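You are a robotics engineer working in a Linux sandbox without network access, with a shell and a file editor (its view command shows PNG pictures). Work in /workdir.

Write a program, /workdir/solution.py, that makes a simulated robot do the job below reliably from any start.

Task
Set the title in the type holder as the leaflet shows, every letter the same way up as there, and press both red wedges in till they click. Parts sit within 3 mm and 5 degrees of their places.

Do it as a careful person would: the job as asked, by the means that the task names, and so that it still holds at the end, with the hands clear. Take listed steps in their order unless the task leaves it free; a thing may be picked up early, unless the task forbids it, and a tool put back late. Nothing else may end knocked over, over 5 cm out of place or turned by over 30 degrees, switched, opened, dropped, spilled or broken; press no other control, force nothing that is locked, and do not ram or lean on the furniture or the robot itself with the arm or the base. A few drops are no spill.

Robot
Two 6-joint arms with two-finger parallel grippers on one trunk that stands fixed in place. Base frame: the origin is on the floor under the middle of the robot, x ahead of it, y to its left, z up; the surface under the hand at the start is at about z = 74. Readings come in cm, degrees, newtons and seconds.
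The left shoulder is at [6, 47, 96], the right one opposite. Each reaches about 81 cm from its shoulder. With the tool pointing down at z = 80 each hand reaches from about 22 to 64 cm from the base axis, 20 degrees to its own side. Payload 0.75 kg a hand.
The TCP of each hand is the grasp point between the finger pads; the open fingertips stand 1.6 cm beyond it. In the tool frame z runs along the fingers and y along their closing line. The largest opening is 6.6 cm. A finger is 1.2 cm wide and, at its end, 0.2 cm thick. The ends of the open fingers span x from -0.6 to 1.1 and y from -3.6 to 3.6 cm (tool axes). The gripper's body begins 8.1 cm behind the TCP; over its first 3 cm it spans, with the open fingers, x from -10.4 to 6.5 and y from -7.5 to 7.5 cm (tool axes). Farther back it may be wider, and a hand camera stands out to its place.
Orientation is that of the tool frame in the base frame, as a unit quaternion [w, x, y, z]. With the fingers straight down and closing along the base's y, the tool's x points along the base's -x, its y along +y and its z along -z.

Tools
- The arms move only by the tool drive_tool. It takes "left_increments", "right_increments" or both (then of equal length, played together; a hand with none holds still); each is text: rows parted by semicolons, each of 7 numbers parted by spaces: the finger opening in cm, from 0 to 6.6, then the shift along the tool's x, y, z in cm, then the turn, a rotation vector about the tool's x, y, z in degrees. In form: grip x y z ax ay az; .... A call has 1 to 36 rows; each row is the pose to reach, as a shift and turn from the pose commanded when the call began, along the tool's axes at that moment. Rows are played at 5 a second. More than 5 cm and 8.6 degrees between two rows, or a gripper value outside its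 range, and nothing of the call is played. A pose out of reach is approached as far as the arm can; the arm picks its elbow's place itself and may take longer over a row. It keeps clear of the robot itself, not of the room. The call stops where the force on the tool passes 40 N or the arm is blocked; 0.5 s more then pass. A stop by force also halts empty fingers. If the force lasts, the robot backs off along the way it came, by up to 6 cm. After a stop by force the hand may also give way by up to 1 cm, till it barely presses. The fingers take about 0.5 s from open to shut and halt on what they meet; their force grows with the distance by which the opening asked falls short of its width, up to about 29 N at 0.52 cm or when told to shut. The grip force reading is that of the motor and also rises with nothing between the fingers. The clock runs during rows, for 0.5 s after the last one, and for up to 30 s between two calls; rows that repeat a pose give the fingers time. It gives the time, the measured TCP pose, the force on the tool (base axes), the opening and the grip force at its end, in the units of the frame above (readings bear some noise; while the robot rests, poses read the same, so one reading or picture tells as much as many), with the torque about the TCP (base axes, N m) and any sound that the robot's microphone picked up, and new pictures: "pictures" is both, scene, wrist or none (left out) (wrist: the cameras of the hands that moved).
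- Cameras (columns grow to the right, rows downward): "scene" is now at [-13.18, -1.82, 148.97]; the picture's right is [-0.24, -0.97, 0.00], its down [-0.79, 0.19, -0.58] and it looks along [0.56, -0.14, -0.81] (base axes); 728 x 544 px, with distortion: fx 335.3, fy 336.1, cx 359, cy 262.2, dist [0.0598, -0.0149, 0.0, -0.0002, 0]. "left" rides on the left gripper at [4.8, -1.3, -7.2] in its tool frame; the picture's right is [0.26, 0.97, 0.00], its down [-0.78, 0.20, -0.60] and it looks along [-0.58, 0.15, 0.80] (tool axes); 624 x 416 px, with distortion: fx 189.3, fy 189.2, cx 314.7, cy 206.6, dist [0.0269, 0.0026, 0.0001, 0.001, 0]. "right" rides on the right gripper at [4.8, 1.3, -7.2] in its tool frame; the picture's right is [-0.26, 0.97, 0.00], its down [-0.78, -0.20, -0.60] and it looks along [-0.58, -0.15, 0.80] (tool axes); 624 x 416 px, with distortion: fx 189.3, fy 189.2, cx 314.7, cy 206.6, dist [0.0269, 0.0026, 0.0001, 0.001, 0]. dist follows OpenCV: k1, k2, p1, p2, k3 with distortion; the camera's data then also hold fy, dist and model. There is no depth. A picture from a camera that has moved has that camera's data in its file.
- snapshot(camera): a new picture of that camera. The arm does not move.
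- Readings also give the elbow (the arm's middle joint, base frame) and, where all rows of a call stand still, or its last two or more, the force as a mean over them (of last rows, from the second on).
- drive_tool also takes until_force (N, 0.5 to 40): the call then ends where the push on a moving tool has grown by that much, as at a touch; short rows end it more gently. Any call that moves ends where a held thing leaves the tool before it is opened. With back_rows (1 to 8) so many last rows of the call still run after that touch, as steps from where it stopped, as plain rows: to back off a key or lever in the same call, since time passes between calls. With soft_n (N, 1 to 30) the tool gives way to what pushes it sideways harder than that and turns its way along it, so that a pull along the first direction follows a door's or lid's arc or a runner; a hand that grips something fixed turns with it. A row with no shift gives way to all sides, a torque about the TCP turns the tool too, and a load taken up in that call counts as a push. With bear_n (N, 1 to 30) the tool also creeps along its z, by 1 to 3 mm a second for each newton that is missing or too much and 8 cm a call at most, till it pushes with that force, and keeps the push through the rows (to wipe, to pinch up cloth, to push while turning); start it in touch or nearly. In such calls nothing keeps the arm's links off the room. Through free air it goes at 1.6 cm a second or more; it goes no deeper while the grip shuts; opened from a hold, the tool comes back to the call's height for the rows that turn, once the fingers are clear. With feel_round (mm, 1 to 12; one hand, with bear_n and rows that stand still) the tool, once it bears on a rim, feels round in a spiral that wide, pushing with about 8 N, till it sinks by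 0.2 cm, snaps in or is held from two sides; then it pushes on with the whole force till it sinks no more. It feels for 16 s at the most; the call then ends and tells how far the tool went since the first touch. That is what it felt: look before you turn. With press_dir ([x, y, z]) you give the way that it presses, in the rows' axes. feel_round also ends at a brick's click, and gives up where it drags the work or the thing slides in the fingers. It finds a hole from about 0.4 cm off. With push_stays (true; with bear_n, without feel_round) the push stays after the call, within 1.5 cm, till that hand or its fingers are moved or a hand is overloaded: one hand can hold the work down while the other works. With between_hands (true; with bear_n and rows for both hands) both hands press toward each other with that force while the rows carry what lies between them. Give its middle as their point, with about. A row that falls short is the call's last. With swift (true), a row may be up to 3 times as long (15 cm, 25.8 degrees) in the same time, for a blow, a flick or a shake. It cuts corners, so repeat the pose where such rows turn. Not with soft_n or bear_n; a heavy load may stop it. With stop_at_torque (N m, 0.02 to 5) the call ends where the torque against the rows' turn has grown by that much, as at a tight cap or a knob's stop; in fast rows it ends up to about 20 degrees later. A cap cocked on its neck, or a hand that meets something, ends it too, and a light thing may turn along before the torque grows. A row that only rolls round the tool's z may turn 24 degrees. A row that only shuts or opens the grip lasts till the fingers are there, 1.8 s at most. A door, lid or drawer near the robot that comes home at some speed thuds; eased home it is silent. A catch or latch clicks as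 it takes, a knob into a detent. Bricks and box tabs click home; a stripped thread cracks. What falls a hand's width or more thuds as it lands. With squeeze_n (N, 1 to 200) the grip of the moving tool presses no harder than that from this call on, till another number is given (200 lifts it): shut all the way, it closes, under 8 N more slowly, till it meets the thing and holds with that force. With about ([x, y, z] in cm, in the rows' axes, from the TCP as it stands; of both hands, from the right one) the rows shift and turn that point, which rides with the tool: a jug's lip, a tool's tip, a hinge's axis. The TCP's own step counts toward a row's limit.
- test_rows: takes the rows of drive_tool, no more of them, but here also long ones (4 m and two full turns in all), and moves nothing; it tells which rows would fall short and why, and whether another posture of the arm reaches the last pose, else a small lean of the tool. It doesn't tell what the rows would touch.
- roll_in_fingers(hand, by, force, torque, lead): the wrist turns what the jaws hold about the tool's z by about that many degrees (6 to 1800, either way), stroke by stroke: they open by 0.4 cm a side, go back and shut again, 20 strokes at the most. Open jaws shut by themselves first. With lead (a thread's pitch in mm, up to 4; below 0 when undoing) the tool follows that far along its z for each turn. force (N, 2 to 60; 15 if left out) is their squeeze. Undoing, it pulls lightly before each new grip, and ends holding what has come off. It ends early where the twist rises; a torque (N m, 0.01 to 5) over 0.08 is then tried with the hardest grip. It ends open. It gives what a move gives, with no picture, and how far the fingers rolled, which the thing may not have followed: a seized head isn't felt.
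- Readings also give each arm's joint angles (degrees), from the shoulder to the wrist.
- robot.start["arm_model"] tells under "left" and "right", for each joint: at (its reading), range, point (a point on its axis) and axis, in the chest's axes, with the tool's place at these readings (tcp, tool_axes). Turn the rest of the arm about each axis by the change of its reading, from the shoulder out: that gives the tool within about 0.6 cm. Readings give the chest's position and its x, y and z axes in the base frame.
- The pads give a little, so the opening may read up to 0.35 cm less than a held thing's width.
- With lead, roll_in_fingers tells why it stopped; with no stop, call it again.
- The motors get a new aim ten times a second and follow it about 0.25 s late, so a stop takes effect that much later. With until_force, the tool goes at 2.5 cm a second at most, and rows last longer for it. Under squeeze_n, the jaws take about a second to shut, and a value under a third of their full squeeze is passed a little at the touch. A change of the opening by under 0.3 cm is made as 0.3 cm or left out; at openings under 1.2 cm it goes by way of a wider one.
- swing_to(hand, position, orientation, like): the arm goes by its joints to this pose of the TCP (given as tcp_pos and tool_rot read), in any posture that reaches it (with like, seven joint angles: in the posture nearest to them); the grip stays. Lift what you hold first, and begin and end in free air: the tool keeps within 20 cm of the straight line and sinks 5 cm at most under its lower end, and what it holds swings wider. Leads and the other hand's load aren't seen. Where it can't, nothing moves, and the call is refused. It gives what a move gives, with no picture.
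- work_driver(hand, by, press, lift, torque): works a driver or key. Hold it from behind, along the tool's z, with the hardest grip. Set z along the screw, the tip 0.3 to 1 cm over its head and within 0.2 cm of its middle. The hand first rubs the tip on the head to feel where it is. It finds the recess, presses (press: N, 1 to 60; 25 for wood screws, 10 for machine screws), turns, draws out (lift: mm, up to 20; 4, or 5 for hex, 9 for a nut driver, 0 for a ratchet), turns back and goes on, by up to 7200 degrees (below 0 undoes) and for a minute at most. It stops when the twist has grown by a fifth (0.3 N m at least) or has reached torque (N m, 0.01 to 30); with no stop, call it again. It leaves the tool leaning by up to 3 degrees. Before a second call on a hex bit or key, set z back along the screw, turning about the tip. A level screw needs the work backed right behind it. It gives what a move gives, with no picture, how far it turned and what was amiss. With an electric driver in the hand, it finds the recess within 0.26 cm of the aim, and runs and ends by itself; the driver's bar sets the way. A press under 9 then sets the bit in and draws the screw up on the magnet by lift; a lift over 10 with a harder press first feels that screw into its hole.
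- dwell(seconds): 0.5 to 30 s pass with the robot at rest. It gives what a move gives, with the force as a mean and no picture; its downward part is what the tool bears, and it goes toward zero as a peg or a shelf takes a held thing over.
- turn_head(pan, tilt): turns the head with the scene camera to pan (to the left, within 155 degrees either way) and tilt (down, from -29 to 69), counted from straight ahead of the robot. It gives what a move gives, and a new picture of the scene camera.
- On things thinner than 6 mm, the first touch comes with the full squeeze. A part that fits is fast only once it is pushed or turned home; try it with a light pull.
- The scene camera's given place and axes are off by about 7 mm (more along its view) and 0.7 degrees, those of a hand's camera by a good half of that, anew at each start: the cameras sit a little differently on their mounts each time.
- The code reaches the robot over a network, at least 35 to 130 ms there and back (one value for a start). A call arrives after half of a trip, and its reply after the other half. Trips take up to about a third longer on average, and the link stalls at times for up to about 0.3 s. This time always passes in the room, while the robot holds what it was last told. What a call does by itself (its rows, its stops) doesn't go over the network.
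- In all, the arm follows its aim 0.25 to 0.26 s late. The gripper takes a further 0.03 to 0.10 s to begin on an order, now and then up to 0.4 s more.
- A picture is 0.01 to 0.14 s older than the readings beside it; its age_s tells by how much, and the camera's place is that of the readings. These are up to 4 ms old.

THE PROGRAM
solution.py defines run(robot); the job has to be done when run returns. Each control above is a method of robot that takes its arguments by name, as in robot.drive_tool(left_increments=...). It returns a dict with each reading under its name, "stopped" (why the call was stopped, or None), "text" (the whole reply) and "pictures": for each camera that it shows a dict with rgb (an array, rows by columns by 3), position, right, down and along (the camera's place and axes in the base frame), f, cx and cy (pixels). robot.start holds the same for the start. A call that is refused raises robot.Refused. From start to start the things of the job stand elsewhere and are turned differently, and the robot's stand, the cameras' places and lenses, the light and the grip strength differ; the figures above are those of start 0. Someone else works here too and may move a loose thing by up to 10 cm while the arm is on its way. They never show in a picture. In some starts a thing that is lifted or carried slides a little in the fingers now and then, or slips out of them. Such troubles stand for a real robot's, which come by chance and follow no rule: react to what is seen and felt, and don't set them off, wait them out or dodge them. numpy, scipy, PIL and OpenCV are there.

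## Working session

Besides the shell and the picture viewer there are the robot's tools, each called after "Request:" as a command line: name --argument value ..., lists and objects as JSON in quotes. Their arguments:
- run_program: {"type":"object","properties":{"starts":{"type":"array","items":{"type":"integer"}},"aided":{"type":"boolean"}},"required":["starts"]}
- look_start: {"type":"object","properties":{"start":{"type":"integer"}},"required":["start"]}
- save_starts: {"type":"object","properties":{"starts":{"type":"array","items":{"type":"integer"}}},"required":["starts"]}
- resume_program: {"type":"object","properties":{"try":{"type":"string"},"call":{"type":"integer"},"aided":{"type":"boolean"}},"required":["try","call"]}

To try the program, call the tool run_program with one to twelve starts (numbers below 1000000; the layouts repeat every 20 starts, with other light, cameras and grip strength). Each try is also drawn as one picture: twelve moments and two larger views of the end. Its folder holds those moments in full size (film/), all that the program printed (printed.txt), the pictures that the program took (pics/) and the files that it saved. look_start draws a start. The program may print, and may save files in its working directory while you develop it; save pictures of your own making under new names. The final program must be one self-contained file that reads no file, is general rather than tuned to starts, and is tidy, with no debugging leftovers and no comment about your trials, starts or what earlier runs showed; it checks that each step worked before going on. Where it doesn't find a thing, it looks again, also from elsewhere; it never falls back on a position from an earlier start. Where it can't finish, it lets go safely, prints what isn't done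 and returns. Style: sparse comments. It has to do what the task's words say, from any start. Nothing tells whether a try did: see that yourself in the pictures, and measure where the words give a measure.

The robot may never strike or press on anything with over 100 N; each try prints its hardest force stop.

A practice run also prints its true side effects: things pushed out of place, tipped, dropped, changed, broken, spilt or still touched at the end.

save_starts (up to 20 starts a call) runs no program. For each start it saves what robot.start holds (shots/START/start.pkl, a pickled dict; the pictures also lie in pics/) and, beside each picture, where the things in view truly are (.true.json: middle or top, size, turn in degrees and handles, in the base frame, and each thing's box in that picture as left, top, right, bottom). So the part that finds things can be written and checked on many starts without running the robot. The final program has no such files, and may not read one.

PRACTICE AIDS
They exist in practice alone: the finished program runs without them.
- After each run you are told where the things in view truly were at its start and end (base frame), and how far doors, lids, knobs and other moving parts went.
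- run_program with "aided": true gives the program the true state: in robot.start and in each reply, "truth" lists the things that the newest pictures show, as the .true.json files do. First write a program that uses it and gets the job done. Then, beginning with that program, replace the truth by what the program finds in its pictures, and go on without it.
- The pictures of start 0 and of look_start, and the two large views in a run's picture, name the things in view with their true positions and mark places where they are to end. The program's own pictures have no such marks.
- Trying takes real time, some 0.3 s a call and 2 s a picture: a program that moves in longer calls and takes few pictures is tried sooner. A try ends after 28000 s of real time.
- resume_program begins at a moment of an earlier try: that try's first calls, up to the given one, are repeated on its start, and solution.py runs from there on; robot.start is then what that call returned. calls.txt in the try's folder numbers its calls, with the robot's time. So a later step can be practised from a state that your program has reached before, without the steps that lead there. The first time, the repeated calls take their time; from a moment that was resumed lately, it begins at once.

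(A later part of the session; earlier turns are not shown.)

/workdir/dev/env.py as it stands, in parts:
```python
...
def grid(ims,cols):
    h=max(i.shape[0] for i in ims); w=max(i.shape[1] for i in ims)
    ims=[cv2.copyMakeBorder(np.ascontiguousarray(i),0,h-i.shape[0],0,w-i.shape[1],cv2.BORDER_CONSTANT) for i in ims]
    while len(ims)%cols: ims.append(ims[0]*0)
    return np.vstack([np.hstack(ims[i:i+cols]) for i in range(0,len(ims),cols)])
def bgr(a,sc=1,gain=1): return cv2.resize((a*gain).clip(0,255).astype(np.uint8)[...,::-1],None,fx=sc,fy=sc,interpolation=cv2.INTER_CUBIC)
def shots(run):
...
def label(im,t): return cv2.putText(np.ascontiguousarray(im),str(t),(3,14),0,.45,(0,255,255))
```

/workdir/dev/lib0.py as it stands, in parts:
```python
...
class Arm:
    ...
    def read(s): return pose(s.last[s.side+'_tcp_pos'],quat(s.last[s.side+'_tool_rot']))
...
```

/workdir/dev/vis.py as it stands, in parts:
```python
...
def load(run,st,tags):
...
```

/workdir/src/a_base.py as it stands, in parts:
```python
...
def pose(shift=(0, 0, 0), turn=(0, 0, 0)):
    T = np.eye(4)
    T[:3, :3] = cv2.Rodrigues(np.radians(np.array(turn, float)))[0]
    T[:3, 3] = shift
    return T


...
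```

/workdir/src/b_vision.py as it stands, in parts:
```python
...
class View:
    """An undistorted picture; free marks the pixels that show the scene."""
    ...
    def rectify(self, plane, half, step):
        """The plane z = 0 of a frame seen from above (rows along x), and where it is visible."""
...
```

```bash
cd /workdir && cat src/g_job.py; cat dev/ex10.py dev/ck.py dev/env.py dev/s.py
```

```text
# ---------------------------------------------------------------- the job

# As on the leaflet: each row from right to left, the row by the handle first.
ROWS = ((ROW_X, ('P', 'O', 'C', 'K', 'E', 'T', 'wedge')),
        (-ROW_X, ('spacer', 'M', 'E', 'M', 'O', 'spacer', 'wedge')))
TABLE_Z, CARRY = 74.0, 5.4


class Slot:
    def __init__(self, kind, x, y, before):
        self.kind, self.before, self.part, self.locked = kind, before, None, False
        self.pose = pose((x, y, FLOOR))

    def entry(self):
        """Where the part goes down into the row: a little clear of its neighbour."""
        right = -END if self.before is None else self.before.part.pose[1, 3] + WIDTH[self.before.kind] / 2
        y = min(right + WIDTH[self.kind] / 2 + 0.45, END - WIDTH[self.kind] / 2 + 0.05)
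        return pose((self.pose[0, 3], y, FLOOR))


class Grasp:
    """The tool's pose in a part's frame. At yaw 90 or -90 the fingers close across the row."""

    def __init__(self, arm, kind, yaw, lean):
        self.arm, self.kind, self.yaw, self.lean = arm, kind, yaw, lean
        self.across = yaw % 180 == 90
        self.height = {'wedge': 1.95, 'spacer': 1.35}.get(kind, 1.5)
        self.span = (HEAD if kind == 'wedge' else (DEPTH, WIDTH[kind]))[0 if self.across else 1]
        self.opening = self.span + 1.3
        self.tool = (flat(0, 0, self.height, yaw) @ hand_pose((-0.004 * lean, 0, 0), 0, lean) @ pose(-TIP))

    def __repr__(self): return '<%s %s yaw %d lean %d>' % (self.arm.side, self.kind, self.yaw, self.lean)  # DBG


def level(T):
    return flat(*T[:3, 3], yaw_of(T))


def effort(A, B):
    step = untwist(inv(A) @ B)
    return norm(step[:3]) / 50 + norm(step[3:]) / 200


class Job:
    def __init__(self, robot):
        self.robot, self.calibration = robot, Calibration()
        self.arms = [Arm(robot, side, self.calibration) for side in ('right', 'left')]
        self.slots, self.loose, self.active, self.held = [], [], None, None
        for x, kinds in ROWS:
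            for i, kind in enumerate(kinds):
                y = -END + sum(WIDTH[k] for k in kinds[:i]) + WIDTH[kind] / 2
                self.slots.append(Slot(kind, x, y, self.slots[-1] if i else None))

    def placed(self):
        return [slot.part for slot in self.slots if slot.part]

    # ------------------------------------------------------------ getting ready

    def prepare(self):
        for arm in self.arms:
            arm.move(hand_pose((32, 24 * arm.sign, 99), 0, 0), touching=True)
            arm.swing(hand_pose((32, 24 * arm.sign, 99), 0, 0))
            for where, yaw, lean in (((44, 22, 100), 0, -75), ((44, 28, 102), 15, -85), ((38, 10, 92), 0, 10)):
                arm.move(hand_pose(np.multiply(where, (1, arm.sign, 1)), yaw * arm.sign, lean))
                if calibrate_mount(arm):
                    break
            arm.move(hand_pose((31, 45 * arm.sign, 99), 20 * arm.sign, 0), grip=6.6)
        self.find_holder()
        for arm in self.arms:
            self.calibrate(arm)
            self.survey(arm)

    def find_holder(self):
        for pan, tilt in ((0, 50), (20, 55), (-20, 55), (0, 40)):
            view = View(self.robot.turn_head(pan=pan, tilt=tilt)['pictures']['scene'])
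            guess = seek_holder(view, flat(45, 0, TABLE_Z, 0), 28, range(-180, 180, 10))[1]
            score, guess = seek_holder(view, guess, 2, range(-6, 7, 2))
            T, _, match = fit(view, HOLDER, guess, spread(0.5, 0.5, 0.1, 0.5, 0.5, 2), levels=(1,) * 6)
            say('holder', '%.2f %.2f' % (score, match), T[:3, 3], '%.1f' % yaw_of(T))  # DBG
            if score > 0.6 and match > 0.5:
                self.calibration.origin = flat(*T[:2, 3], TABLE_Z, yaw_of(T))
                view.camera = inv(self.calibration.origin) @ view.camera
                self.table = Table(view)
                SHOTS.append(dict(side='scene', reply={'pictures': {'scene': self.robot.snapshot(camera='scene')['pictures']['scene']}}, camera=view.camera, tag='scene'))  # DBG
                return
        raise Trouble('the type holder is not in sight')

    def calibrate(self, arm):
        """Learns the arm's errors from looks at the holder."""
        good, s = 0, arm.sign
        arm.tag = 'calibrate'  # DBG
        for x, y, z, yaw, lean in ((-3, 9, 14, 90, 30), (-4, 5, 10, 60, 30), (-3, 6, 9, 115, 30), (-7, 7, 9, 90, 10),
                                   (-5, 11, 16, 75, 25), (-2, 6, 11, 90, 33), (-6, 4, 12, 100, 20)):
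            view = self.look_from(arm, hand_pose((x, s * y, z), s * yaw, lean), grip=6.6)
            if good == 0:
                score, T = seek_holder(view, np.eye(4), 3.5, range(-8, 9, 2))
                T, info, match = fit(view, HOLDER, T, spread(0.4, 0.4, 0.7, 3, 3, 2), levels=(2,) * 7 + (1,) * 4)
                say('first look', '%.2f %.2f' % (score, match), untwist(T))  # DBG
                if score > 0.6 and match > 0.5:
                    self.calibration.learn(view, T, info)
                    good = 1
            else:
                good += self.locate_holder(view) is not None
            if good == 4:
                return
        if good < 2:
            raise Trouble('the %s hand cannot make out the holder' % arm.side)

    def locate_holder(self, view, held=None):
        """Updates the calibration; returns where this view shows the holder, or None."""
        free, doubt = view.free.copy(), self.calibration.doubt(view)
        for part in self.loose + self.placed() + [held] * (held is not None):
            view.hide(free, inv(view.camera) @ part.pose, BOX[part.kind], 3)
        T, info, match = fit(view, HOLDER, np.eye(4), doubt, free)
        jump = untwist(T)
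        say('  holder', jump, '%.2f' % match, '%.1f' % (jump @ inv(doubt) @ jump))  # DBG
        if match < 0.5 or jump @ inv(doubt) @ jump > 40:
            return None
        return self.calibration.learn(view, T, info)

    def survey(self, arm, spots=None):
        if spots is None:
            spots = [(g @ pose((along, 0, 0)))[:2, 3] for g in self.table.galleys for along in (-6, 0, 7)
                     if g[1, 3] * arm.sign > 0]
        arm.tag = 'survey'  # DBG
        for x, y in spots:
            views = [hand_pose((x - back, y + 4 * arm.sign, 11), yaw * arm.sign, lean)
                     for back in (0, 3, 6, 10) for yaw, lean in ((90, 25), (120, 25), (60, 10))]
            T = next((T for T in views if arm.strain(T) < 2 and self.table.headroom(T) > 1), None)
            if T is not None:
                self.note_parts(self.look_from(arm, T, grip=6.6), 13)

    def note_parts(self, view, reach, centre=None, ignore=()):
        """Brings the list of loose parts up to date with what the view shows."""
        centre = view.camera[:3, 3] if centre is None else centre
        table = self.table

        def allowed(x, y):
            return all(p.apart(pose((x, y, 0))) > 1.1 for p in self.placed() + list(ignore)) and (
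                table.at(table.off_foreign, x, y)[0] > 1 or table.at(table.off_galleys, x, y)[0] < 0)

        found = find_parts(view, centre, reach, table.support, allowed)
        for part in found:
            part.score -= 0.3 * part.apart(view.camera) / view.camera[2, 3]
            old = [p for p in self.loose if p.apart(part.pose) < 1.5]
            if not old or part.score > old[0].score - 0.05:
                self.loose = [p for p in self.loose if p not in old] + [part]
        say('  seen', found)  # DBG
        return found

    # ------------------------------------------------------------ moving about

    def rest(self, arm):
        return hand_pose((-15, 30 * arm.sign, 17), 70 * arm.sign, 15)

    def travel(self, arm, goal, rise=0.0, **options):
        """Goes to a pose by a way that keeps above the things on the table; the other arm makes room first."""
        if self.active not in (None, arm):
            other, self.active = self.active, None
            self.travel(other, self.rest(other), hold=0)
        self.active = arm
        start, best = arm.tool(), None
        start = lifted(start, max(rise, 8.3 - start[2, 3], 0))
        first = arm.line(start, speed=2) if norm(start - arm.tool()) > 0.3 else []
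        q = first[-1] if first else arm.q
        for back, up in ((0, 0), (0, 3), (6, 2), (12, 4)):
            path = arm.sweep(q, goal)
            if back or up:
                via = pose((-back, 0, up)) @ arm.tool_at(path[len(path) // 2])
                path = arm.sweep(q, via)
                path += arm.sweep(path[-1], goal)
            room = min(self.table.headroom(arm.tool_at(p)) for p in path)
            if best is None or room > best[0] + 0.3:
                best = room, path
            if room > 0.5:
                break
        if not arm.follow(first + best[1], **options):
            raise Trouble('the %s arm was stopped on its way' % arm.side)

    def look_from(self, arm, T, grip=None):
        self.travel(arm, T, grip=grip, hold=2, picture=True)
        return arm.look()

    # ------------------------------------------------------------ planning

    def grasps(self, kind):
        return [Grasp(arm, kind, yaw, lean) for arm in self.arms for yaw in (-90, 90, 0, 180)
                for lean in (35, 30, 24, 15, 3, -10, -20, -30)]

    def cost(self, grasp, T, others=()):
        """How hard it is to hold a part at pose T with this grasp; infinite if it cannot be done."""
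        tool = T @ grasp.tool
        if self.table.headroom(tool) < 0:
            return np.inf
        blade = np.vstack([FINGER[0][:4] * (1 - s) + FINGER[0][[4, 8, 7, 9]] * s for s in (0, 0.15, 0.3)])
        points = apply(tool, np.vstack(both_fingers([blade], grasp.opening)))
        for part in others:
            local = apply(inv(part.pose), points)
            if np.all((local > BOX[part.kind].min(0) - 0.2) & (local < BOX[part.kind].max(0) + 0.2), 1).any():
                return np.inf
        strain = grasp.arm.strain(tool)
        return strain if np.isinf(strain) else max(strain, grasp.arm.strain(lifted(tool, 4)))

    def setting_costs(self, slot):
        """The grasps with which a part can be set into the slot, and which way round it then stands."""
        options = []
        for grasp in self.grasps(slot.kind):
            for turn in (0,) if slot.kind in LETTERS else (0, 180):
                if grasp.across and grasp.lean > 10:
                    cost = max(self.cost(grasp, T @ flat(0, 0, 0, turn)) for T in (slot.entry(), slot.pose))
                    if slot.kind == 'wedge':
                        cost += grasp.arm.strain(lifted(slot.pose @ flat(0, 0, 0, turn) @ grasp.tool, -3))
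                    options.append((cost + abs(grasp.lean - 30) / 15, grasp, turn))
        return [option for option in options if option[0] < np.inf]

    def free_spots(self, skip=None):
        table = self.table
        room = np.min([table.off_holder, table.off_galleys, table.off_foreign]
                      + [np.hypot(table.x - p.pose[0, 3], table.y - p.pose[1, 3]) - 2
                         for p in self.loose if p is not skip], 0)
        spots = []
        for x, y in ((-11, 0), (-12, 5), (-12, -5)):
            merit = np.minimum(room, 5) - 0.3 * np.hypot(table.x - x, table.y - y)
            spots.append([layer.flat[merit.argmax()] for layer in (table.x, table.y)])
        return spots

    def plan(self, slot):
        """The cheapest next leg: (part, grasp, where to put it down or None, turn in the slot)."""
        settings, legs = self.setting_costs(slot), []
        parts = [p for p in self.loose if p.kind == slot.kind]
        others = {part: [p for p in self.loose if p is not part] for part in parts}
        for part in parts:
            legs += [(cost + self.cost(grasp, part.pose, others[part]) + effort(part.pose, slot.pose @ flat(0, 0, 0, turn)),
                      part, grasp, None, turn) for cost, grasp, turn in settings]
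        if min([leg[0] for leg in legs] + [np.inf]) > 5:
            for part in parts:
                stops = [flat(x, y, 0, yaw) for x, y in self.free_spots(part) for yaw in range(-180, 180, 30)]
                onward = [min([cost + self.cost(grasp, T) for cost, grasp, _ in settings] + [np.inf]) for T in stops]
                for grasp in self.grasps(slot.kind):
                    cost = self.cost(grasp, part.pose, others[part]) + 3 + abs(grasp.lean - 25) / 25 + (not grasp.across)
                    legs += [(cost + rest + self.cost(grasp, T) + effort(part.pose, T),
                              part, grasp, T, 0) for T, rest in zip(stops, onward) if cost + rest < np.inf]
        best = min(legs, key=lambda leg: leg[0], default=[np.inf])
        if best[0] == np.inf:
            return None
        say('PLAN', '%.1f' % best[0], best[1], best[2], None if best[3] is None else (best[3][:2, 3], round(yaw_of(best[3]))), best[4])  # DBG
        return best[1:]

    # ------------------------------------------------------------ handling

    def pick(self, part, grasp):
        """Takes the part up. False if it is not where it was."""
        arm, lift = grasp.arm, HEIGHT[part.kind] - grasp.height + 2.2
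        arm.tag = 'pick ' + part.kind  # DBG
        self.travel(arm, lifted(part.pose @ grasp.tool, max(lift, 5)), grip=grasp.opening, hold=0)
        for _ in range(3):
            arm.move(lifted(part.pose @ grasp.tool, lift), speed=1.5, hold=2, picture=True)
            self.loose.remove(part)
            seen = [p for p in self.note_parts(arm.look(), 5, part.pose[:3, 3]) if p.kind == part.kind]
            seen = min(seen, key=lambda p: p.apart(part.pose), default=None)
            if seen is None or seen not in self.loose:
                return False
            if part.kind in SYMMETRIC and (inv(part.pose) @ seen.pose)[0, 0] < 0:
                seen.pose = seen.pose @ flat(0, 0, 0, 180)
            change, part = untwist(inv(part.pose) @ seen.pose), seen
            if norm(change[:2]) > 2 or abs(change[5]) > 15:
                return False
            if norm(change[:2]) < 0.7 and abs(change[5]) < 5:
                break
        goal = part.pose @ grasp.tool
        arm.move(lifted(goal, lift - 1.5), speed=1)
        arm.creep((lifted(goal, 0.45) - arm.tool())[:3, 3])
        arm.creep((goal - arm.tool())[:3, 3] * [0.7, 0.7, 1])
        in_hand = inv(arm.tool()) @ part.pose
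        arm.fingers(0, rows=3)
        say('  gripped', arm.gap, arm.reply[arm.side + '_grip_force'], (arm.tool() - goal)[:3, 3])  # DBG
        if not -0.45 < arm.gap - grasp.span < 0.15:
            arm.relax(grasp.opening)
            return False
        self.loose.remove(part)
        self.held, arm.load = Part(part.kind, inv(grasp.tool)), grasp.span
        self.held.pose[[0, 2], 3] = in_hand[[0, 2], 3]
        arm.move(lifted(arm.tool(), CARRY - part.pose[2, 3]), speed=1.2, hold=2, picture=True, touching=True)
        self.check_hold(arm.look(), grasp)
        return True

    def check_hold(self, view, grasp):
        """Measures how the part sits in the fingers."""
        pivot = adjoint(flat(0, 0, grasp.height, 0 if grasp.across else 90))
        doubt = pivot @ spread(0.06, 0.3, 0.15, 1.5, 0.7, 1) @ pivot.T
        part = refine(view, grasp.kind, view.tool @ self.held.pose, doubt)
        say('  held', untwist(inv(self.held.pose) @ inv(view.tool) @ part.pose), 'vs nominal', untwist(grasp.tool @ inv(view.tool) @ part.pose), '%.2f' % part.score)  # DBG
        if part.score > 0.5:
            self.held.pose = inv(view.tool) @ part.pose
        return part

    def hand_for(self, T, grasp):
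        """The tool's pose that brings the held part to T."""
        nominal = T @ grasp.tool
        return pose((T - nominal @ self.held.pose)[:3, 3]) @ nominal

    def short_of(self, T, arm):
        return (T - arm.tool() @ self.held.pose)[:3, 3]

    def touch_down(self, T, arm):
        """Lowers the held part till it stands; returns its height over T."""
        for _ in range(6):
            over = -self.short_of(T, arm)[2]
            if arm.creep(-np.clip(over, 0.35, 0.8) * UP) > 0.2:
                break
        say('  down at', -self.short_of(T, arm))  # DBG
        return -self.short_of(T, arm)[2]

    def let_go(self, grasp, opening):
        arm = grasp.arm
        part = Part(grasp.kind, level(arm.tool() @ self.held.pose))
        arm.relax(opening)
        self.held = None
        arm.move(lifted(arm.tool(), HEIGHT[grasp.kind] - grasp.height + 2.2), speed=1, hold=2, picture=True)
        return part, arm.look()

    def put_down(self, grasp, T):
        arm = grasp.arm
        arm.tag = 'put ' + grasp.kind  # DBG
        self.travel(arm, self.hand_for(lifted(T, CARRY), grasp), hold=0)
        arm.move(self.hand_for(lifted(T, 1.2), grasp), speed=1.5, hold=2, picture=True)
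        self.check_hold(arm.look(), grasp)
        self.touch_down(T, arm)
        part, view = self.let_go(grasp, grasp.opening)
        self.note_parts(view, 3, part.pose[:3, 3])

    def enter_row(self, grasp, entry):
        """Lowers the held part between the walls of its row. False if it stays on top of them."""
        arm, rim = grasp.arm, RIM - FLOOR
        arm.move(self.hand_for(lifted(entry, 2.8), grasp), speed=1.2, hold=2, picture=True)
        view = arm.look()
        holder = self.locate_holder(view, self.check_hold(view, grasp))
        if holder is not None:
            entry = pose(apply(holder, entry[:3, 3]) - entry[:3, 3]) @ entry
        arm.move(self.hand_for(lifted(entry, rim + 0.9), grasp), speed=0.7)
        arm.creep(self.short_of(lifted(entry, rim + 0.35), arm))
        arm.creep(self.short_of(lifted(entry, 0.3), arm))
        for sway in (0.3, 0.55, None):
            say('  enter', -self.short_of(entry, arm))  # DBG
            if -self.short_of(entry, arm)[2] < 0.65:
                return True
            if sway:
                arm.wiggle(np.array([sway, 0, 0]))
        return False

    def press_home(self, entry, arm):
        """Pushes the held wedge down, keeping it upright, till it clicks."""
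        clicks = arm.clicks
        self.touch_down(entry, arm)
        anchor = arm.tool()[:3, 3] - [0, 0.05, 0]
        for _ in range(14):
            astray = (anchor - arm.tool()[:3, 3]) * [1, 1, 0]
            if arm.clicks > clicks or norm(astray) > 0.5 or norm(arm.force) > 35:
                break
            arm.bear_down(2.5, 0.7 * astray)
            say('  press', -self.short_of(entry, arm), arm.force)  # DBG
        return arm.clicks > clicks

    def insert(self, grasp, slot, turn):
        arm, spin = grasp.arm, flat(0, 0, 0, turn)
        arm.tag = 'insert ' + grasp.kind  # DBG
        entry = slot.entry() @ spin
        self.travel(arm, self.hand_for(lifted(entry, CARRY - FLOOR), grasp), hold=0)
        for aside in (0, 0, 0.15, -0.15):
            if self.enter_row(grasp, pose((aside, 0, 0)) @ entry):
                if slot.kind != 'wedge':
                    arm.move(pose((0, -0.9, 0)) @ arm.tool(), speed=0.5, touching=True)
                    arm.relax(0)
                    arm.load = grasp.span
                    self.touch_down(entry, arm)
                    break
                slot.locked = self.press_home(entry, arm)
                if slot.locked:
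                    break
            arm.move(lifted(arm.tool(), 3.5), speed=1, touching=True)
        else:
            raise Trouble('the %s does not go into its place' % slot.kind)
        say('  in at', -self.short_of(slot.pose, arm))  # DBG
        part, view = self.let_go(grasp, grasp.span + 0.7)
        part.pose[2, 3] = FLOOR
        slot.part = part
        holder = self.locate_holder(view)
        seen = refine(view, slot.kind, part.pose, spread(0.2, 0.3, 0.4, 2, 2, 2))
        say('  SET', seen, untwist(inv(slot.pose @ spin) @ seen.pose))  # DBG
        if seen.score > 0.5:
            part.pose[1, 3] = seen.pose[1, 3]

    def search(self, slot, near):
        """Looks for a part that is not on the list, first round where it was last."""
        spots = [(x, y) for x in (-16, -6, 4, 12) for y in range(-30, 31, 10)]
        spots = [near] + sorted(spots, key=lambda spot: norm(np.subtract(spot, near)))
        for spot in spots:
            arm = self.active if abs(spot[1]) < 6 else self.arms[int(spot[1] > 0)]
            self.survey(arm, [spot])
            if self.plan(slot):
                return
        raise Trouble('no %s can be found and reached' % slot.kind)

    def fill(self, slot):
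        near = slot.pose[:2, 3]
        for _ in range(12):
            leg = self.plan(slot)
            if leg is None:
                self.search(slot, near)
                continue
            part, grasp, stop, turn = leg
            near = part.pose[:2, 3]
            try:
                if not self.pick(part, grasp):
                    say('TROUBLE not picked'); grasp.arm.tag = 'trouble'  # DBG
                    self.survey(grasp.arm, [near])
                elif stop is not None:
                    self.put_down(grasp, stop)
                    near = stop[:2, 3]
                else:
                    return self.insert(grasp, slot, turn)
            except Dropped:
                near = (grasp.arm.tool() @ self.held.pose)[:2, 3]
                say('TROUBLE dropped at', (grasp.arm.tool() @ self.held.pose)[:3, 3], grasp.arm.tag)  # DBG
                self.held = grasp.arm.load = None
                self.survey(grasp.arm, [near])
        raise Trouble('the %s could not be set' % slot.kind)


def run(robot):
    job=Job(robot)
    try:
        job.prepare(); say('LOOSE',len(job.loose),job.loose); ck_save(job,'prep')
        for n,slot in enumerate(job.slots):
            job.fill(slot); ck_save(job,'s%d'%n)
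        job.travel(job.active,job.rest(job.active)); say('DONE'); print('done')
    except Exception as e: say(traceback.format_exc()); print('crash',e)
    pickle.dump(SHOTS,open('shots.pkl','wb'))


import io, sys as _sys
def _mk(name): return globals()[name].__new__(globals()[name])
class _P(pickle.Pickler):
    def persistent_id(self, o):
        if o is self.robot: return 'robot'
        if isinstance(o, type) and o.__name__ in ('Job','Arm','Chain','Calibration','Table','Part','Slot','Grasp','View'): return o.__name__
class _U(pickle.Unpickler):
    def persistent_load(self, k): return self.robot if k=='robot' else globals()[k]
def ck_save(job, name):
    pics=[a.reply for a in job.arms]
    for a in job.arms: a.reply={k:v for k,v in a.reply.items() if k!='pictures'}
    with open('ck_%s.pkl'%name,'wb') as f:
        p=_P(f); p.robot=job.robot; p.dump(job)
    for a,r in zip(job.arms,pics): a.reply=r
    say('CHECKPOINT',name,max(a.reply['time_s'] for a in job.arms))
def ck_load(robot, path):
    u=_U(open(path,'rb')); u.robot=robot; return u.load()
import sys,glob
sys.path.insert(0,'/workdir/dev')
for _f in sorted(glob.glob('/workdir/src/[a-y]_*.py')): exec(compile(open(_f).read(),_f,'exec'))
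def say(*a): print(*a)
def grid(ims,cols):
    h=max(i.shape[0] for i in ims); w=max(i.shape[1] for i in ims)
    ims=[cv2.copyMakeBorder(np.ascontiguousarray(i),0,h-i.shape[0],0,w-i.shape[1],cv2.BORDER_CONSTANT) for i in ims]
    while len(ims)%cols: ims.append(ims[0]*0)
    return np.vstack([np.hstack(ims[i:i+cols]) for i in range(0,len(ims),cols)])
def bgr(a,sc=1,gain=1): return cv2.resize((a*gain).clip(0,255).astype(np.uint8)[...,::-1],None,fx=sc,fy=sc,interpolation=cv2.INTER_CUBIC)
def shots(run):
    out=[]
    for s in pickle.load(open(glob.glob(f'/workdir/runs/{run}*')[0]+'/shots.pkl','rb')):
        v=View(s['reply']['pictures'][s['side']]); v.__dict__.update(s); v.whole=v.free.copy()
        if s['side']!='scene':
            v.gap=s['reply'][s['side']+'_finger_gap']
            for piece in both_fingers([FINGER[0],np.vstack([FINGER[0][4:],FINGER[1],FINGER_ROOT])],v.gap): v.hide(v.free,inv(v.mount),piece)
        out.append(v)
    return out
def overlay(view,faces,T,img,sc,col=(0,255,0),off=(0,0)):
    X=inv(view.camera)@T; eye=inv(X)[:3,3]
    for P,n,key in faces:
        if (eye-P[0])@n<=0: continue
        C=in_front(apply(X,P))
        if len(C)>2: cv2.polylines(img,[np.round(((view.project(C)-off+.5)*sc-.5)*16).astype(np.int32)],True,col,1,cv2.LINE_AA,4)
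    return img
def around(view,T,r,sc,gain=1):
    u,v=view.project(apply(inv(view.camera)@T,[[0,0,0]]))[0].round().astype(int)
    im=cv2.copyMakeBorder(view.img,400,400,400,400,0)[v+400-r:v+400+r,u+400-r:u+400+r]
    return bgr(im,sc,gain),(u-r,v-r)
def label(im,t): return cv2.putText(np.ascontiguousarray(im),str(t),(3,14),0,.45,(0,255,255))
# s.py run cols scale idx... : montage of program shots (centre crop)
exec(open('dev/env.py').read())
S=shots(sys.argv[1]); cols=int(sys.argv[2]); sc=float(sys.argv[3])
if len(sys.argv)==4: print([(i,v.side[0],v.tag) for i,v in enumerate(S)]); sys.exit()
cv2.imwrite('v/a.png',grid([label(bgr(S[int(i)].img[110:310,190:440],sc,1.2),'%s %s'%(i,S[int(i)].tag)) for i in sys.argv[4:]],cols))
```

```bash
cd /workdir && ls runs | tail -20 && for s in 1 6; do echo == $s; grep -E "PLAN|held|down at|enter|in at|SET|TROUBLE|gripped|holder" runs/012_start$s/log.txt | cut -c1-130 | sed -n 8,75p; done
```

```text
004_start0
004_start12
004_start3
004_start5
004_start8
004_start9
005_start0
006_start0
007_start0
008_start0
009_start0
010_start1
010_start3
011_start3
012_start1
012_start2
012_start4
012_start5
012_start6
012_start7
== 1
PLAN 1.4 P(-5.5 -24.7 0.72 -2 q0.86) <right P yaw -90 lean 15> None 0
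  gripped 2.45 32.9 [ 0.06 -0.03 -0.05]
  held [-0.05 -0.08 -0.16  0.82  0.2   0.24] vs nominal [-0.05  0.04 -0.1   0.82  0.2   0.24] 0.88
  held [ 0.01 -0.03  0.11 -1.05 -0.13 -0.03] vs nominal [-0.04  0.01  0.01 -0.23  0.07  0.21] 0.63
  holder [ 0.13  0.04  0.08 -0.32 -1.85  0.1 ] 0.63 35.4
  enter [0.25 0.1  0.8 ]
  enter [0.34 0.17 0.8 ]
  enter [-0.01  0.22  0.48]
  down at [ 0.03 -0.55  0.64]
  in at [ 0.03 -0.1   0.64]
  holder [ 0.05  0.02  0.   -0.17 -1.64 -0.04] 0.66 32.2
  SET P(2.1 -5.5 0.75 0 q0.69) [-0.07  0.04 -0.17  1.05  0.59  0.09]
PLAN 1.3 O(-0.2 -24.9 0.82 91 q0.89) <right O yaw -90 lean 24> None 0
  gripped 2.47 32.9 [-0.23 -0.11 -0.22]
  held [-0.06 -0.12  0.05 -1.48 -0.11 -0.12] vs nominal [-0.06 -0.36  0.27 -1.48 -0.11 -0.12] 0.90
  held [-0.01  0.01  0.01  0.21  0.18 -0.41] vs nominal [-0.07 -0.35  0.28 -1.27  0.06 -0.54] 0.71
  holder [ 0.06 -0.01 -0.    0.19 -0.42 -0.28] 0.50 3.5
  enter [-0.04 -0.08  0.45]
  down at [ 0.04 -0.56  0.17]
  in at [ 0.04 -0.07  0.17]
  holder [ 0.02  0.01 -0.01  0.11 -0.42 -0.13] 0.56 2.7
  SET O(2.2 -3.7 0.77 -0 q0.67) [-0.04 -0.08 -0.15 -1.3   0.87 -0.5 ]
PLAN 3.6 C(5.3 -19.0 0.97 87 q0.77) <right C yaw 90 lean 24> (array([-12.,  -5.]), 60) 0
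  gripped 2.45 32.7 [ 0.   -0.13  0.05]
  held [ 0.02 -0.26  0.   -2.54  0.32 -0.33] vs nominal [ 0.02 -0.16 -0.12 -2.54  0.32 -0.33] 0.87
  held [-0.03 -0.01  0.24  0.06  0.41 -0.03] vs nominal [-0.01 -0.15  0.11 -2.48  0.73 -0.36] 0.93
  down at [0.17 0.08 0.08]
PLAN 0.6 C(-12.0 -4.8 0.01 60 q0.83) <right C yaw -90 lean 30> None 0
  gripped 2.47 32.9 [-0.04  0.07 -0.03]
  held [-0.01 -0.17  0.13 -2.36 -0.57 -0.31] vs nominal [-0.01 -0.21  0.17 -2.36 -0.57 -0.31] 0.94
   !! 211.3 [] stopped in row 7 (right hand): the held thing left the tool; the commanded pose is now the measured one []
TROUBLE dropped at [-7.13 -3.12  5.6 ] insert C
PLAN 0.5 C(-9.4 -3.6 0.19 56 q0.72) <right C yaw -90 lean 30> None 0
  gripped 2.47 33.2 [-0.12 -0.17 -0.24]
  held [-0.02 -0.15  0.2  -1.99 -0.53 -0.31] vs nominal [-0.02 -0.18  0.4  -1.99 -0.53 -0.31] 0.94
  held [-0.01  0.02 -0.01  0.38  0.18  0.28] vs nominal [-0.03 -0.16  0.39 -1.61 -0.34 -0.03] 0.75
  holder [ 0.08 -0.02  0.03 -0.41  0.26  0.26] 0.61 5.7
  enter [0.04 0.   0.28]
  down at [ 0.09 -0.29  0.44]
  in at [0.09 0.08 0.44]
  holder [ 0.05  0.02  0.01 -0.23  0.14  0.21] 0.60 2.5
  SET C(2.0 -1.2 1.05 -1 q0.72) [-0.17  0.26  0.13  1.62  4.21 -1.  ]
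PLAN 3.3 K(-7.8 15.8 0.73 6 q0.73) <left K yaw 90 lean 24> (array([-12.,   5.]), 0) 0
  gripped 2.45 33.6 [ 0.01  0.07 -0.01]
  held [-0.03  0.07 -0.02 -0.4   0.22 -0.1 ] vs nominal [-0.03 -0.01 -0.02 -0.4   0.22 -0.1 ] 0.87
  held [-0.03  0.04 -0.17  0.94  0.26  0.37] vs nominal [-0.07  0.03 -0.18  0.54  0.48  0.26] 0.88
  down at [-0.17  0.14 -0.45]
PLAN 0.3 K(-12.0 5.0 -0.14 0 q0.76) <right K yaw -90 lean 30> None 0
  gripped 2.45 32.5 [-0.11 -0.05 -0.12]
  held [-0.06  0.16 -0.17  2.38  0.45 -0.21] vs nominal [-0.06  0.15 -0.14  2.38  0.45 -0.21] 0.86
  held [ 0.   -0.04  0.17 -0.78  0.13 -0.64] vs nominal [-0.05  0.11  0.03  1.6   0.6  -0.85] 0.72
  holder [ 0.04 -0.05 -0.04  0.24  0.48  0.3 ] 0.62 7.3
  enter [-0.01  0.06  0.53]
  down at [ 0.03 -0.32  0.59]
  in at [0.03 0.39 0.59]
  holder [ 0.02 -0.01  0.    0.22  0.54  0.77] 0.56 17.0
  SET K(2.1 1.0 0.51 -0 q0.67) [-0.09  0.49 -0.41 -1.45 -0.44 -0.32]
PLAN 1.5 E(-18.4 13.5 0.56 11 q0.78) <right E yaw -90 lean 35> None 0
  gripped 2.45 33.0 [-0.05 -0.06 -0.3 ]
  held [-0.06 -0.04 -0.12 -0.59  0.01 -0.04] vs nominal [-0.06  0.06  0.21 -0.59  0.01 -0.04] 0.91
  held [ 0.    0.04  0.01  1.16 -0.07 -0.07] vs nominal [-0.06  0.1   0.21  0.58 -0.05 -0.1 ] 0.85
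  holder [ 0.02 -0.09 -0.01  0.97  0.74  0.19] 0.73 27.0
  enter [0.01 0.1  0.72]
  enter [-0.02  0.02  0.16]
  down at [-0.02 -0.62  0.36]
  in at [-0.02  0.31  0.36]
  holder [ 0.07 -0.04 -0.    0.35  0.49  0.59] 0.58 15.2
  SET E(2.1 2.5 0.76 0 q0.80) [-0.06  0.3  -0.16 -1.6   0.24  0.06]
== 6
PLAN 1.4 P(-2.3 -23.3 0.72 15 q0.87) <right P yaw -90 lean 15> None 0
  gripped 2.45 32.9 [-0.04  0.14 -0.03]
  held [-0.02 -0.09 -0.18  0.09 -0.23  0.27] vs nominal [-0.02 -0.22 -0.16  0.09 -0.23  0.27] 0.85
  held [ 0.01 -0.03  0.04 -1.25 -0.1  -0.47] vs nominal [-0.01 -0.25 -0.11 -1.16 -0.33 -0.19] 0.74
  holder [ 0.06  0.06  0.13 -0.27 -0.97  0.26] 0.70 10.8
  enter [-0.05  0.06  0.31]
  down at [ 0.07 -0.49  0.09]
  in at [ 0.07 -0.04  0.09]
  holder [ 0.01  0.07  0.08 -0.51 -0.88  0.18] 0.75 12.9
  SET P(2.3 -5.4 0.85 1 q0.74) [ 0.12  0.1  -0.07  2.12 -3.41  1.3 ]
PLAN 1.9 O(2.8 -21.7 0.73 107 q0.88) <right O yaw -90 lean 15> None 0
  gripped 2.47 34.0 [0.18 0.24 0.09]
  held [-0.03 -0.03 -0.06  0.75  0.12 -0.33] vs nominal [-0.03  0.33 -0.15  0.75  0.12 -0.33] 0.88
  held [ 0.   -0.06  0.01 -1.55 -0.19 -1.16] vs nominal [-0.02  0.27 -0.14 -0.81 -0.06 -1.48] 0.84
  holder [ 0.08  0.13  0.18 -0.41 -1.51  0.22] 0.65 29.1
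  enter [-0.1   0.15  0.24]
  down at [ 0.01 -0.67  0.04]
  in at [ 0.01 -0.12  0.04]
  holder [ 0.    0.    0.05 -0.41 -0.39  0.11] 0.59 4.6
  SET O(2.3 -3.6 0.74 0 q0.76) [ 0.12  0.   -0.18  0.63 -2.68  0.11]
PLAN 4.2 C(6.2 -14.3 0.90 105 q0.75) <right C yaw 90 lean 24> (array([-12.,  -5.]), 60) 0
  gripped 2.47 32.6 [-0.13 -0.11 -0.06]
  held [ 0.03 -0.16 -0.23 -3.73 -0.08  0.44] vs nominal [ 0.03 -0.34 -0.18 -3.73 -0.08  0.44] 0.85
  held [-0.04 -0.03  0.17 -0.97  0.41 -0.18] vs nominal [-0.01 -0.36 -0.01 -4.7   0.32  0.25] 0.93
  down at [ 0.33 -0.02 -0.26]
PLAN 0.6 C(-11.9 -4.9 -0.15 60 q0.75) <right C yaw -90 lean 30> None 0
  gripped 2.45 33.0 [ 0.01  0.11 -0.  ]
  held [ 0.02 -0.12 -0.02 -1.61 -0.51  0.41] vs nominal [ 0.02 -0.16 -0.02 -1.61 -0.51  0.41] 0.95
  held [-0.01  0.04 -0.01  0.78  0.13  0.02] vs nominal [ 0.01 -0.12 -0.03 -0.84 -0.37  0.42] 0.86
  holder [ 0.06 -0.04 -0.16  0.33 -0.12  0.  ] 0.47 4.3
  enter [ 0.12 -0.17  0.29]
  down at [ 0.08 -0.59  0.18]
  in at [ 0.08 -0.14  0.18]
  holder [ 0.05 -0.04 -0.08  0.1  -0.1  -0.03] 0.50 0.9
  SET C(2.1 -1.4 0.87 0 q0.70) [-0.04  0.13 -0.05  2.38  1.81  0.38]
PLAN 3.4 K(0.7 13.5 0.73 -13 q0.73) <left K yaw 90 lean 24> (array([-12.,   5.]), 0) 0
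  gripped 2.45 33.0 [-0.11 -0.06 -0.07]
  held [-0.02 -0.08 -0.12 -1.15  0.38  0.15] vs nominal [-0.02  0.01 -0.07 -1.15  0.38  0.15] 0.88
  held [-0.   -0.1  -0.01 -2.45  0.17  0.24] vs nominal [-0.03 -0.09 -0.08 -3.6   0.55  0.4 ] 0.90
  down at [-0.06 -0.11 -0.2 ]
PLAN 0.3 K(-12.1 5.1 -0.08 0 q0.78) <right K yaw -90 lean 30> None 0
  gripped 2.45 33.1 [-0.05  0.06  0.04]
  held [ 0.03  0.01  0.02 -0.04  0.39 -0.23] vs nominal [ 0.03 -0.03 -0.05 -0.04  0.39 -0.23] 0.87
  held [-0.04 -0.01 -0.16 -0.68  0.53 -0.23] vs nominal [-0.02 -0.04 -0.21 -0.73  0.92 -0.46] 0.79
  holder [ 0.03 -0.06 -0.14  0.58 -0.02  0.22] 0.47 9.5
  enter [ 0.01 -0.32  0.11]
  down at [ 0.04 -0.71  0.41]
  in at [ 0.04 -0.13  0.41]
  holder [ 0.02 -0.02 -0.15  0.6   0.1   0.25] 0.43 9.8
  SET K(2.2 0.4 1.18 -0 q0.78) [ 0.02 -0.09  0.26 -1.43  0.27 -0.48]
PLAN 0.7 E(-9.9 14.5 0.53 -8 q0.74) <right E yaw -90 lean 35> None 0
  gripped 2.45 32.9 [0.11 0.1  0.07]
  held [-0.05  0.04 -0.19 -0.43 -0.09 -0.13] vs nominal [-0.05 -0.07 -0.27 -0.43 -0.09 -0.13] 0.92
  held [ 0.    0.04 -0.02  1.02 -0.15 -0.23] vs nominal [-0.05 -0.03 -0.3   0.58 -0.24 -0.36] 0.90
  holder [ 0.08 -0.05 -0.14  1.07  0.18  0.3 ] 0.44 25.5
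  enter [ 0.07 -0.08  0.27]
  down at [ 0.04 -0.33  0.46]
  in at [0.04 0.03 0.46]
  holder [ 0.05 -0.05 -0.16  0.72  0.35  0.3 ] 0.53 15.6
  SET E(2.3 2.1 0.84 -1 q0.63) [ 0.08 -0.07 -0.08 -2.21 -2.51 -0.78]
PLAN 2.0 T(1.1 -15.9 0.78 19 q0.79) <right T yaw -90 lean 35> None 0
  gripped 2.45 33.2 [-0.2  -0.04 -0.11]
  held [-0.03 -0.03  0.02  0.32 -0.26 -0.39] vs nominal [-0.03 -0.06  0.1   0.32 -0.26 -0.39] 0.77
  held [ 0.05 -0.06  0.37  0.6  -0.08 -0.06] vs nominal [ 0.02 -0.13  0.47  0.92 -0.34 -0.45] 0.71
  holder [-0.08 -0.06 -0.1   1.33  0.69 -0.27] 0.40 36.1
  enter [ 0.04 -0.12  0.42]
  down at [ 0.07 -0.47  0.5 ]
  in at [ 0.07 -0.09  0.5 ]
```

```bash
cd /workdir && cat dev/gl1.py | head -30; ls shots | head -30; OMP_NUM_THREADS=1 python3 -c "
import pickle
S=pickle.load(open('runs/012_start5/shots.pkl','rb'))
for s in S[::-1]:
    t=s['reply'].get('truth')
    if t:
        n=[x for x in (t if isinstance(t,list) else t.values())]
        print(type(t)); print(str(t)[:1500]); break
"
```

```text
exec(open('dev/env.py').read())
def kind_of(t): return 'wedge' if 'wedge' in t['name'] else 'spacer' if 'spacer' in t['name'] else {v:k for k,v in WIDTH.items()}[t['size'][0]]
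def things(v): return [(kind_of(t),flat(t['centre'][0]-50.5,t['centre'][1]+4,t['centre'][2]-74-t['size'][2]/2,t['yaw']+90)) for t in v.reply.get('truth',[]) if any(w in t['name'] for w in('letter','spacer','wedge'))]
if __name__=='__main__':
  acc={k:[] for k in LETTERS}
  for run in ('008','009','010_start3'):
    for v in shots(run):
        if v.side=='scene' or not v.tag.startswith('pick'): continue
        for k,T in things(v):
            if k in LETTERS and norm((T-v.camera)[:2,3])<3.5:
                p=refine(v,k,T,spread(.3,.3,.4,1.5,1.5,2))
                if p.score>.7:
                    img,seen=v.rectify(p.pose@pose((0,0,2.2)),(1.5,1.45),.0125); d=v.camera[2,3]-p.pose[2,3]-2.3
                    acc[k].append((img/img[seen>0].mean()*100,seen/d**3)); print(k,'%.1f'%d,(p.pose-T)[:3,3],end=' | ')
  ims=[]
  for k in LETTERS:
    a=sum(i*s[...,None] for i,s in acc[k])/(sum(s for i,s in acc[k])[...,None]+1e-9); im=bgr(a,1.25,1.1).copy()
    for P in glyph(k)+[slab(1.25,WIDTH[k]/2,0)[:,:2]]: cv2.polylines(im,[np.round(((P[:,::-1]+[1.45,1.5])/.01+.125)*16).astype(np.int32)],True,(255,0,0),1,cv2.LINE_AA,4)
    ims.append(im[::-1,::-1])
  cv2.imwrite('v/a.png',grid(ims,4))
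0
1
10
11
12
13
14
15
16
17
18
19
2
3
4
5
6
7
8
9
<class 'list'>
[{'name': 'brass letter', 'centre': [49.6, -14.7, 74.8], 'size': [1.7, 2.5, 2.3], 'yaw': 91.0, 'tilt': 90, 'foot_top_z': [74.0, 75.7]}, {'name': 'brass letter', 'centre': [43.1, 17.7, 76.0], 'size': [2.2, 2.5, 2.3], 'yaw': -81.0, 'tilt': 0, 'foot_top_z': [74.8, 77.1]}, {'name': 'brass letter', 'centre': [49.6, -20.0, 76.0], 'size': [2.0, 2.5, 2.3], 'yaw': -24.0, 'tilt': 0, 'foot_top_z': [74.8, 77.1]}, {'name': 'brass letter', 'centre': [49.0, 12.2, 76.0], 'size': [1.9, 2.5, 2.3], 'yaw': -90.0, 'tilt': 0, 'foot_top_z': [74.8, 77.1]}, {'name': 'brass letter', 'centre': [38.3, 11.3, 76.0], 'size': [1.6, 2.5, 2.3], 'yaw': -85.0, 'tilt': 0, 'foot_top_z': [74.8, 77.1]}, {'name': 'brass letter', 'centre': [44.6, -18.0, 76.0], 'size': [1.8, 2.5, 2.3], 'yaw': -109.0, 'tilt': 0, 'foot_top_z': [74.8, 77.1]}, {'name': 'type spacer', 'centre': [43.6, 11.8, 75.7], 'size': [1.3, 2.5, 1.9], 'yaw': -171.0, 'tilt': 0, 'foot_top_z': [74.8, 76.7]}, {'name': 'brass letter', 'centre': [39.7, -15.9, 76.0], 'size': [2.4, 2.5, 2.3], 'yaw': -110.0, 'tilt': 0, 'foot_top_z': [74.8, 77.1]}, {'name': 'brass letter', 'centre': [48.5, 18.2, 76.0], 'size': [1.6, 2.5, 2.3], 'yaw': -85.0, 'tilt': 0, 'foot_top_z': [74.8, 77.1]}, {'name': 'brass letter', 'centre': [47.3, -25.6, 76.0], 'size': [2.4, 2.5, 2.3], 'yaw': -107.0, 'tilt': 0, 'foot_top_z': [74.8, 77.1]}, {'name': 'brass letter', 'centre': [42.3, -23.5, 76.0], 'size': [2.2, 2.5, 2.3], 'yaw': -20.0, 'tilt': 0, 'foot_top_z': [74.8, 77.1]}, {'name': 'type s
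```

```bash
cd /workdir && cat > dev/bg.py <<'E'
exec(open('dev/env.py').read())
ims=[]
for s in range(20):
    st=pickle.load(open(f'shots/{s}/start.pkl','rb')); v=View(st['pictures']['scene'])
    img,seen=v.rectify(pose((46,-3,74)),(24,34),0.25); ims.append(label(bgr(img[::-1,::-1]),s))
cv2.imwrite('v/a.png',grid(ims,5))
st=pickle.load(open('shots/0/start.pkl','rb')); print(st['arm_model']['right'])
E
OMP_NUM_THREADS=1 python3 dev/bg.py
```

```text
{'at': [42.05, 14.13, 0.0, 87.27, 0.03, 79.87, 41.75], 'range': [[-175.0, 175.0], [-104.0, 70.0], [0.0, 0.0], [2.0, 178.0], [-175.0, 175.0], [-105.0, 126.0], [-175.0, 175.0]], 'point': [[6.0, -47.0, -4.8], [6.0, -47.0, 0.0], [6.0, -47.0, 0.0], [15.73, -38.23, 27.64], [30.29, -25.1, 23.68], [37.57, -18.53, 21.71], [37.39, -18.68, 11.23]], 'axis': [[0.0, 0.0, 1.0], [-0.6697, 0.7426, 0.0], [0.0, 0.0, 0.0], [-0.6697, 0.7426, 0.0], [0.728, 0.6565, -0.1977], [-0.6696, 0.7427, 0.0005], [-0.0169, -0.0146, -0.9998]], 'slides': [False, False, False, False, False, False, False], 'tcp': [37.24, -18.82, 1.74], 'tool_axes': [[-0.9999, -0.0041, 0.0162], [-0.0044, 0.9999, -0.0145], [-0.0161, -0.0146, -0.9998]]}
```

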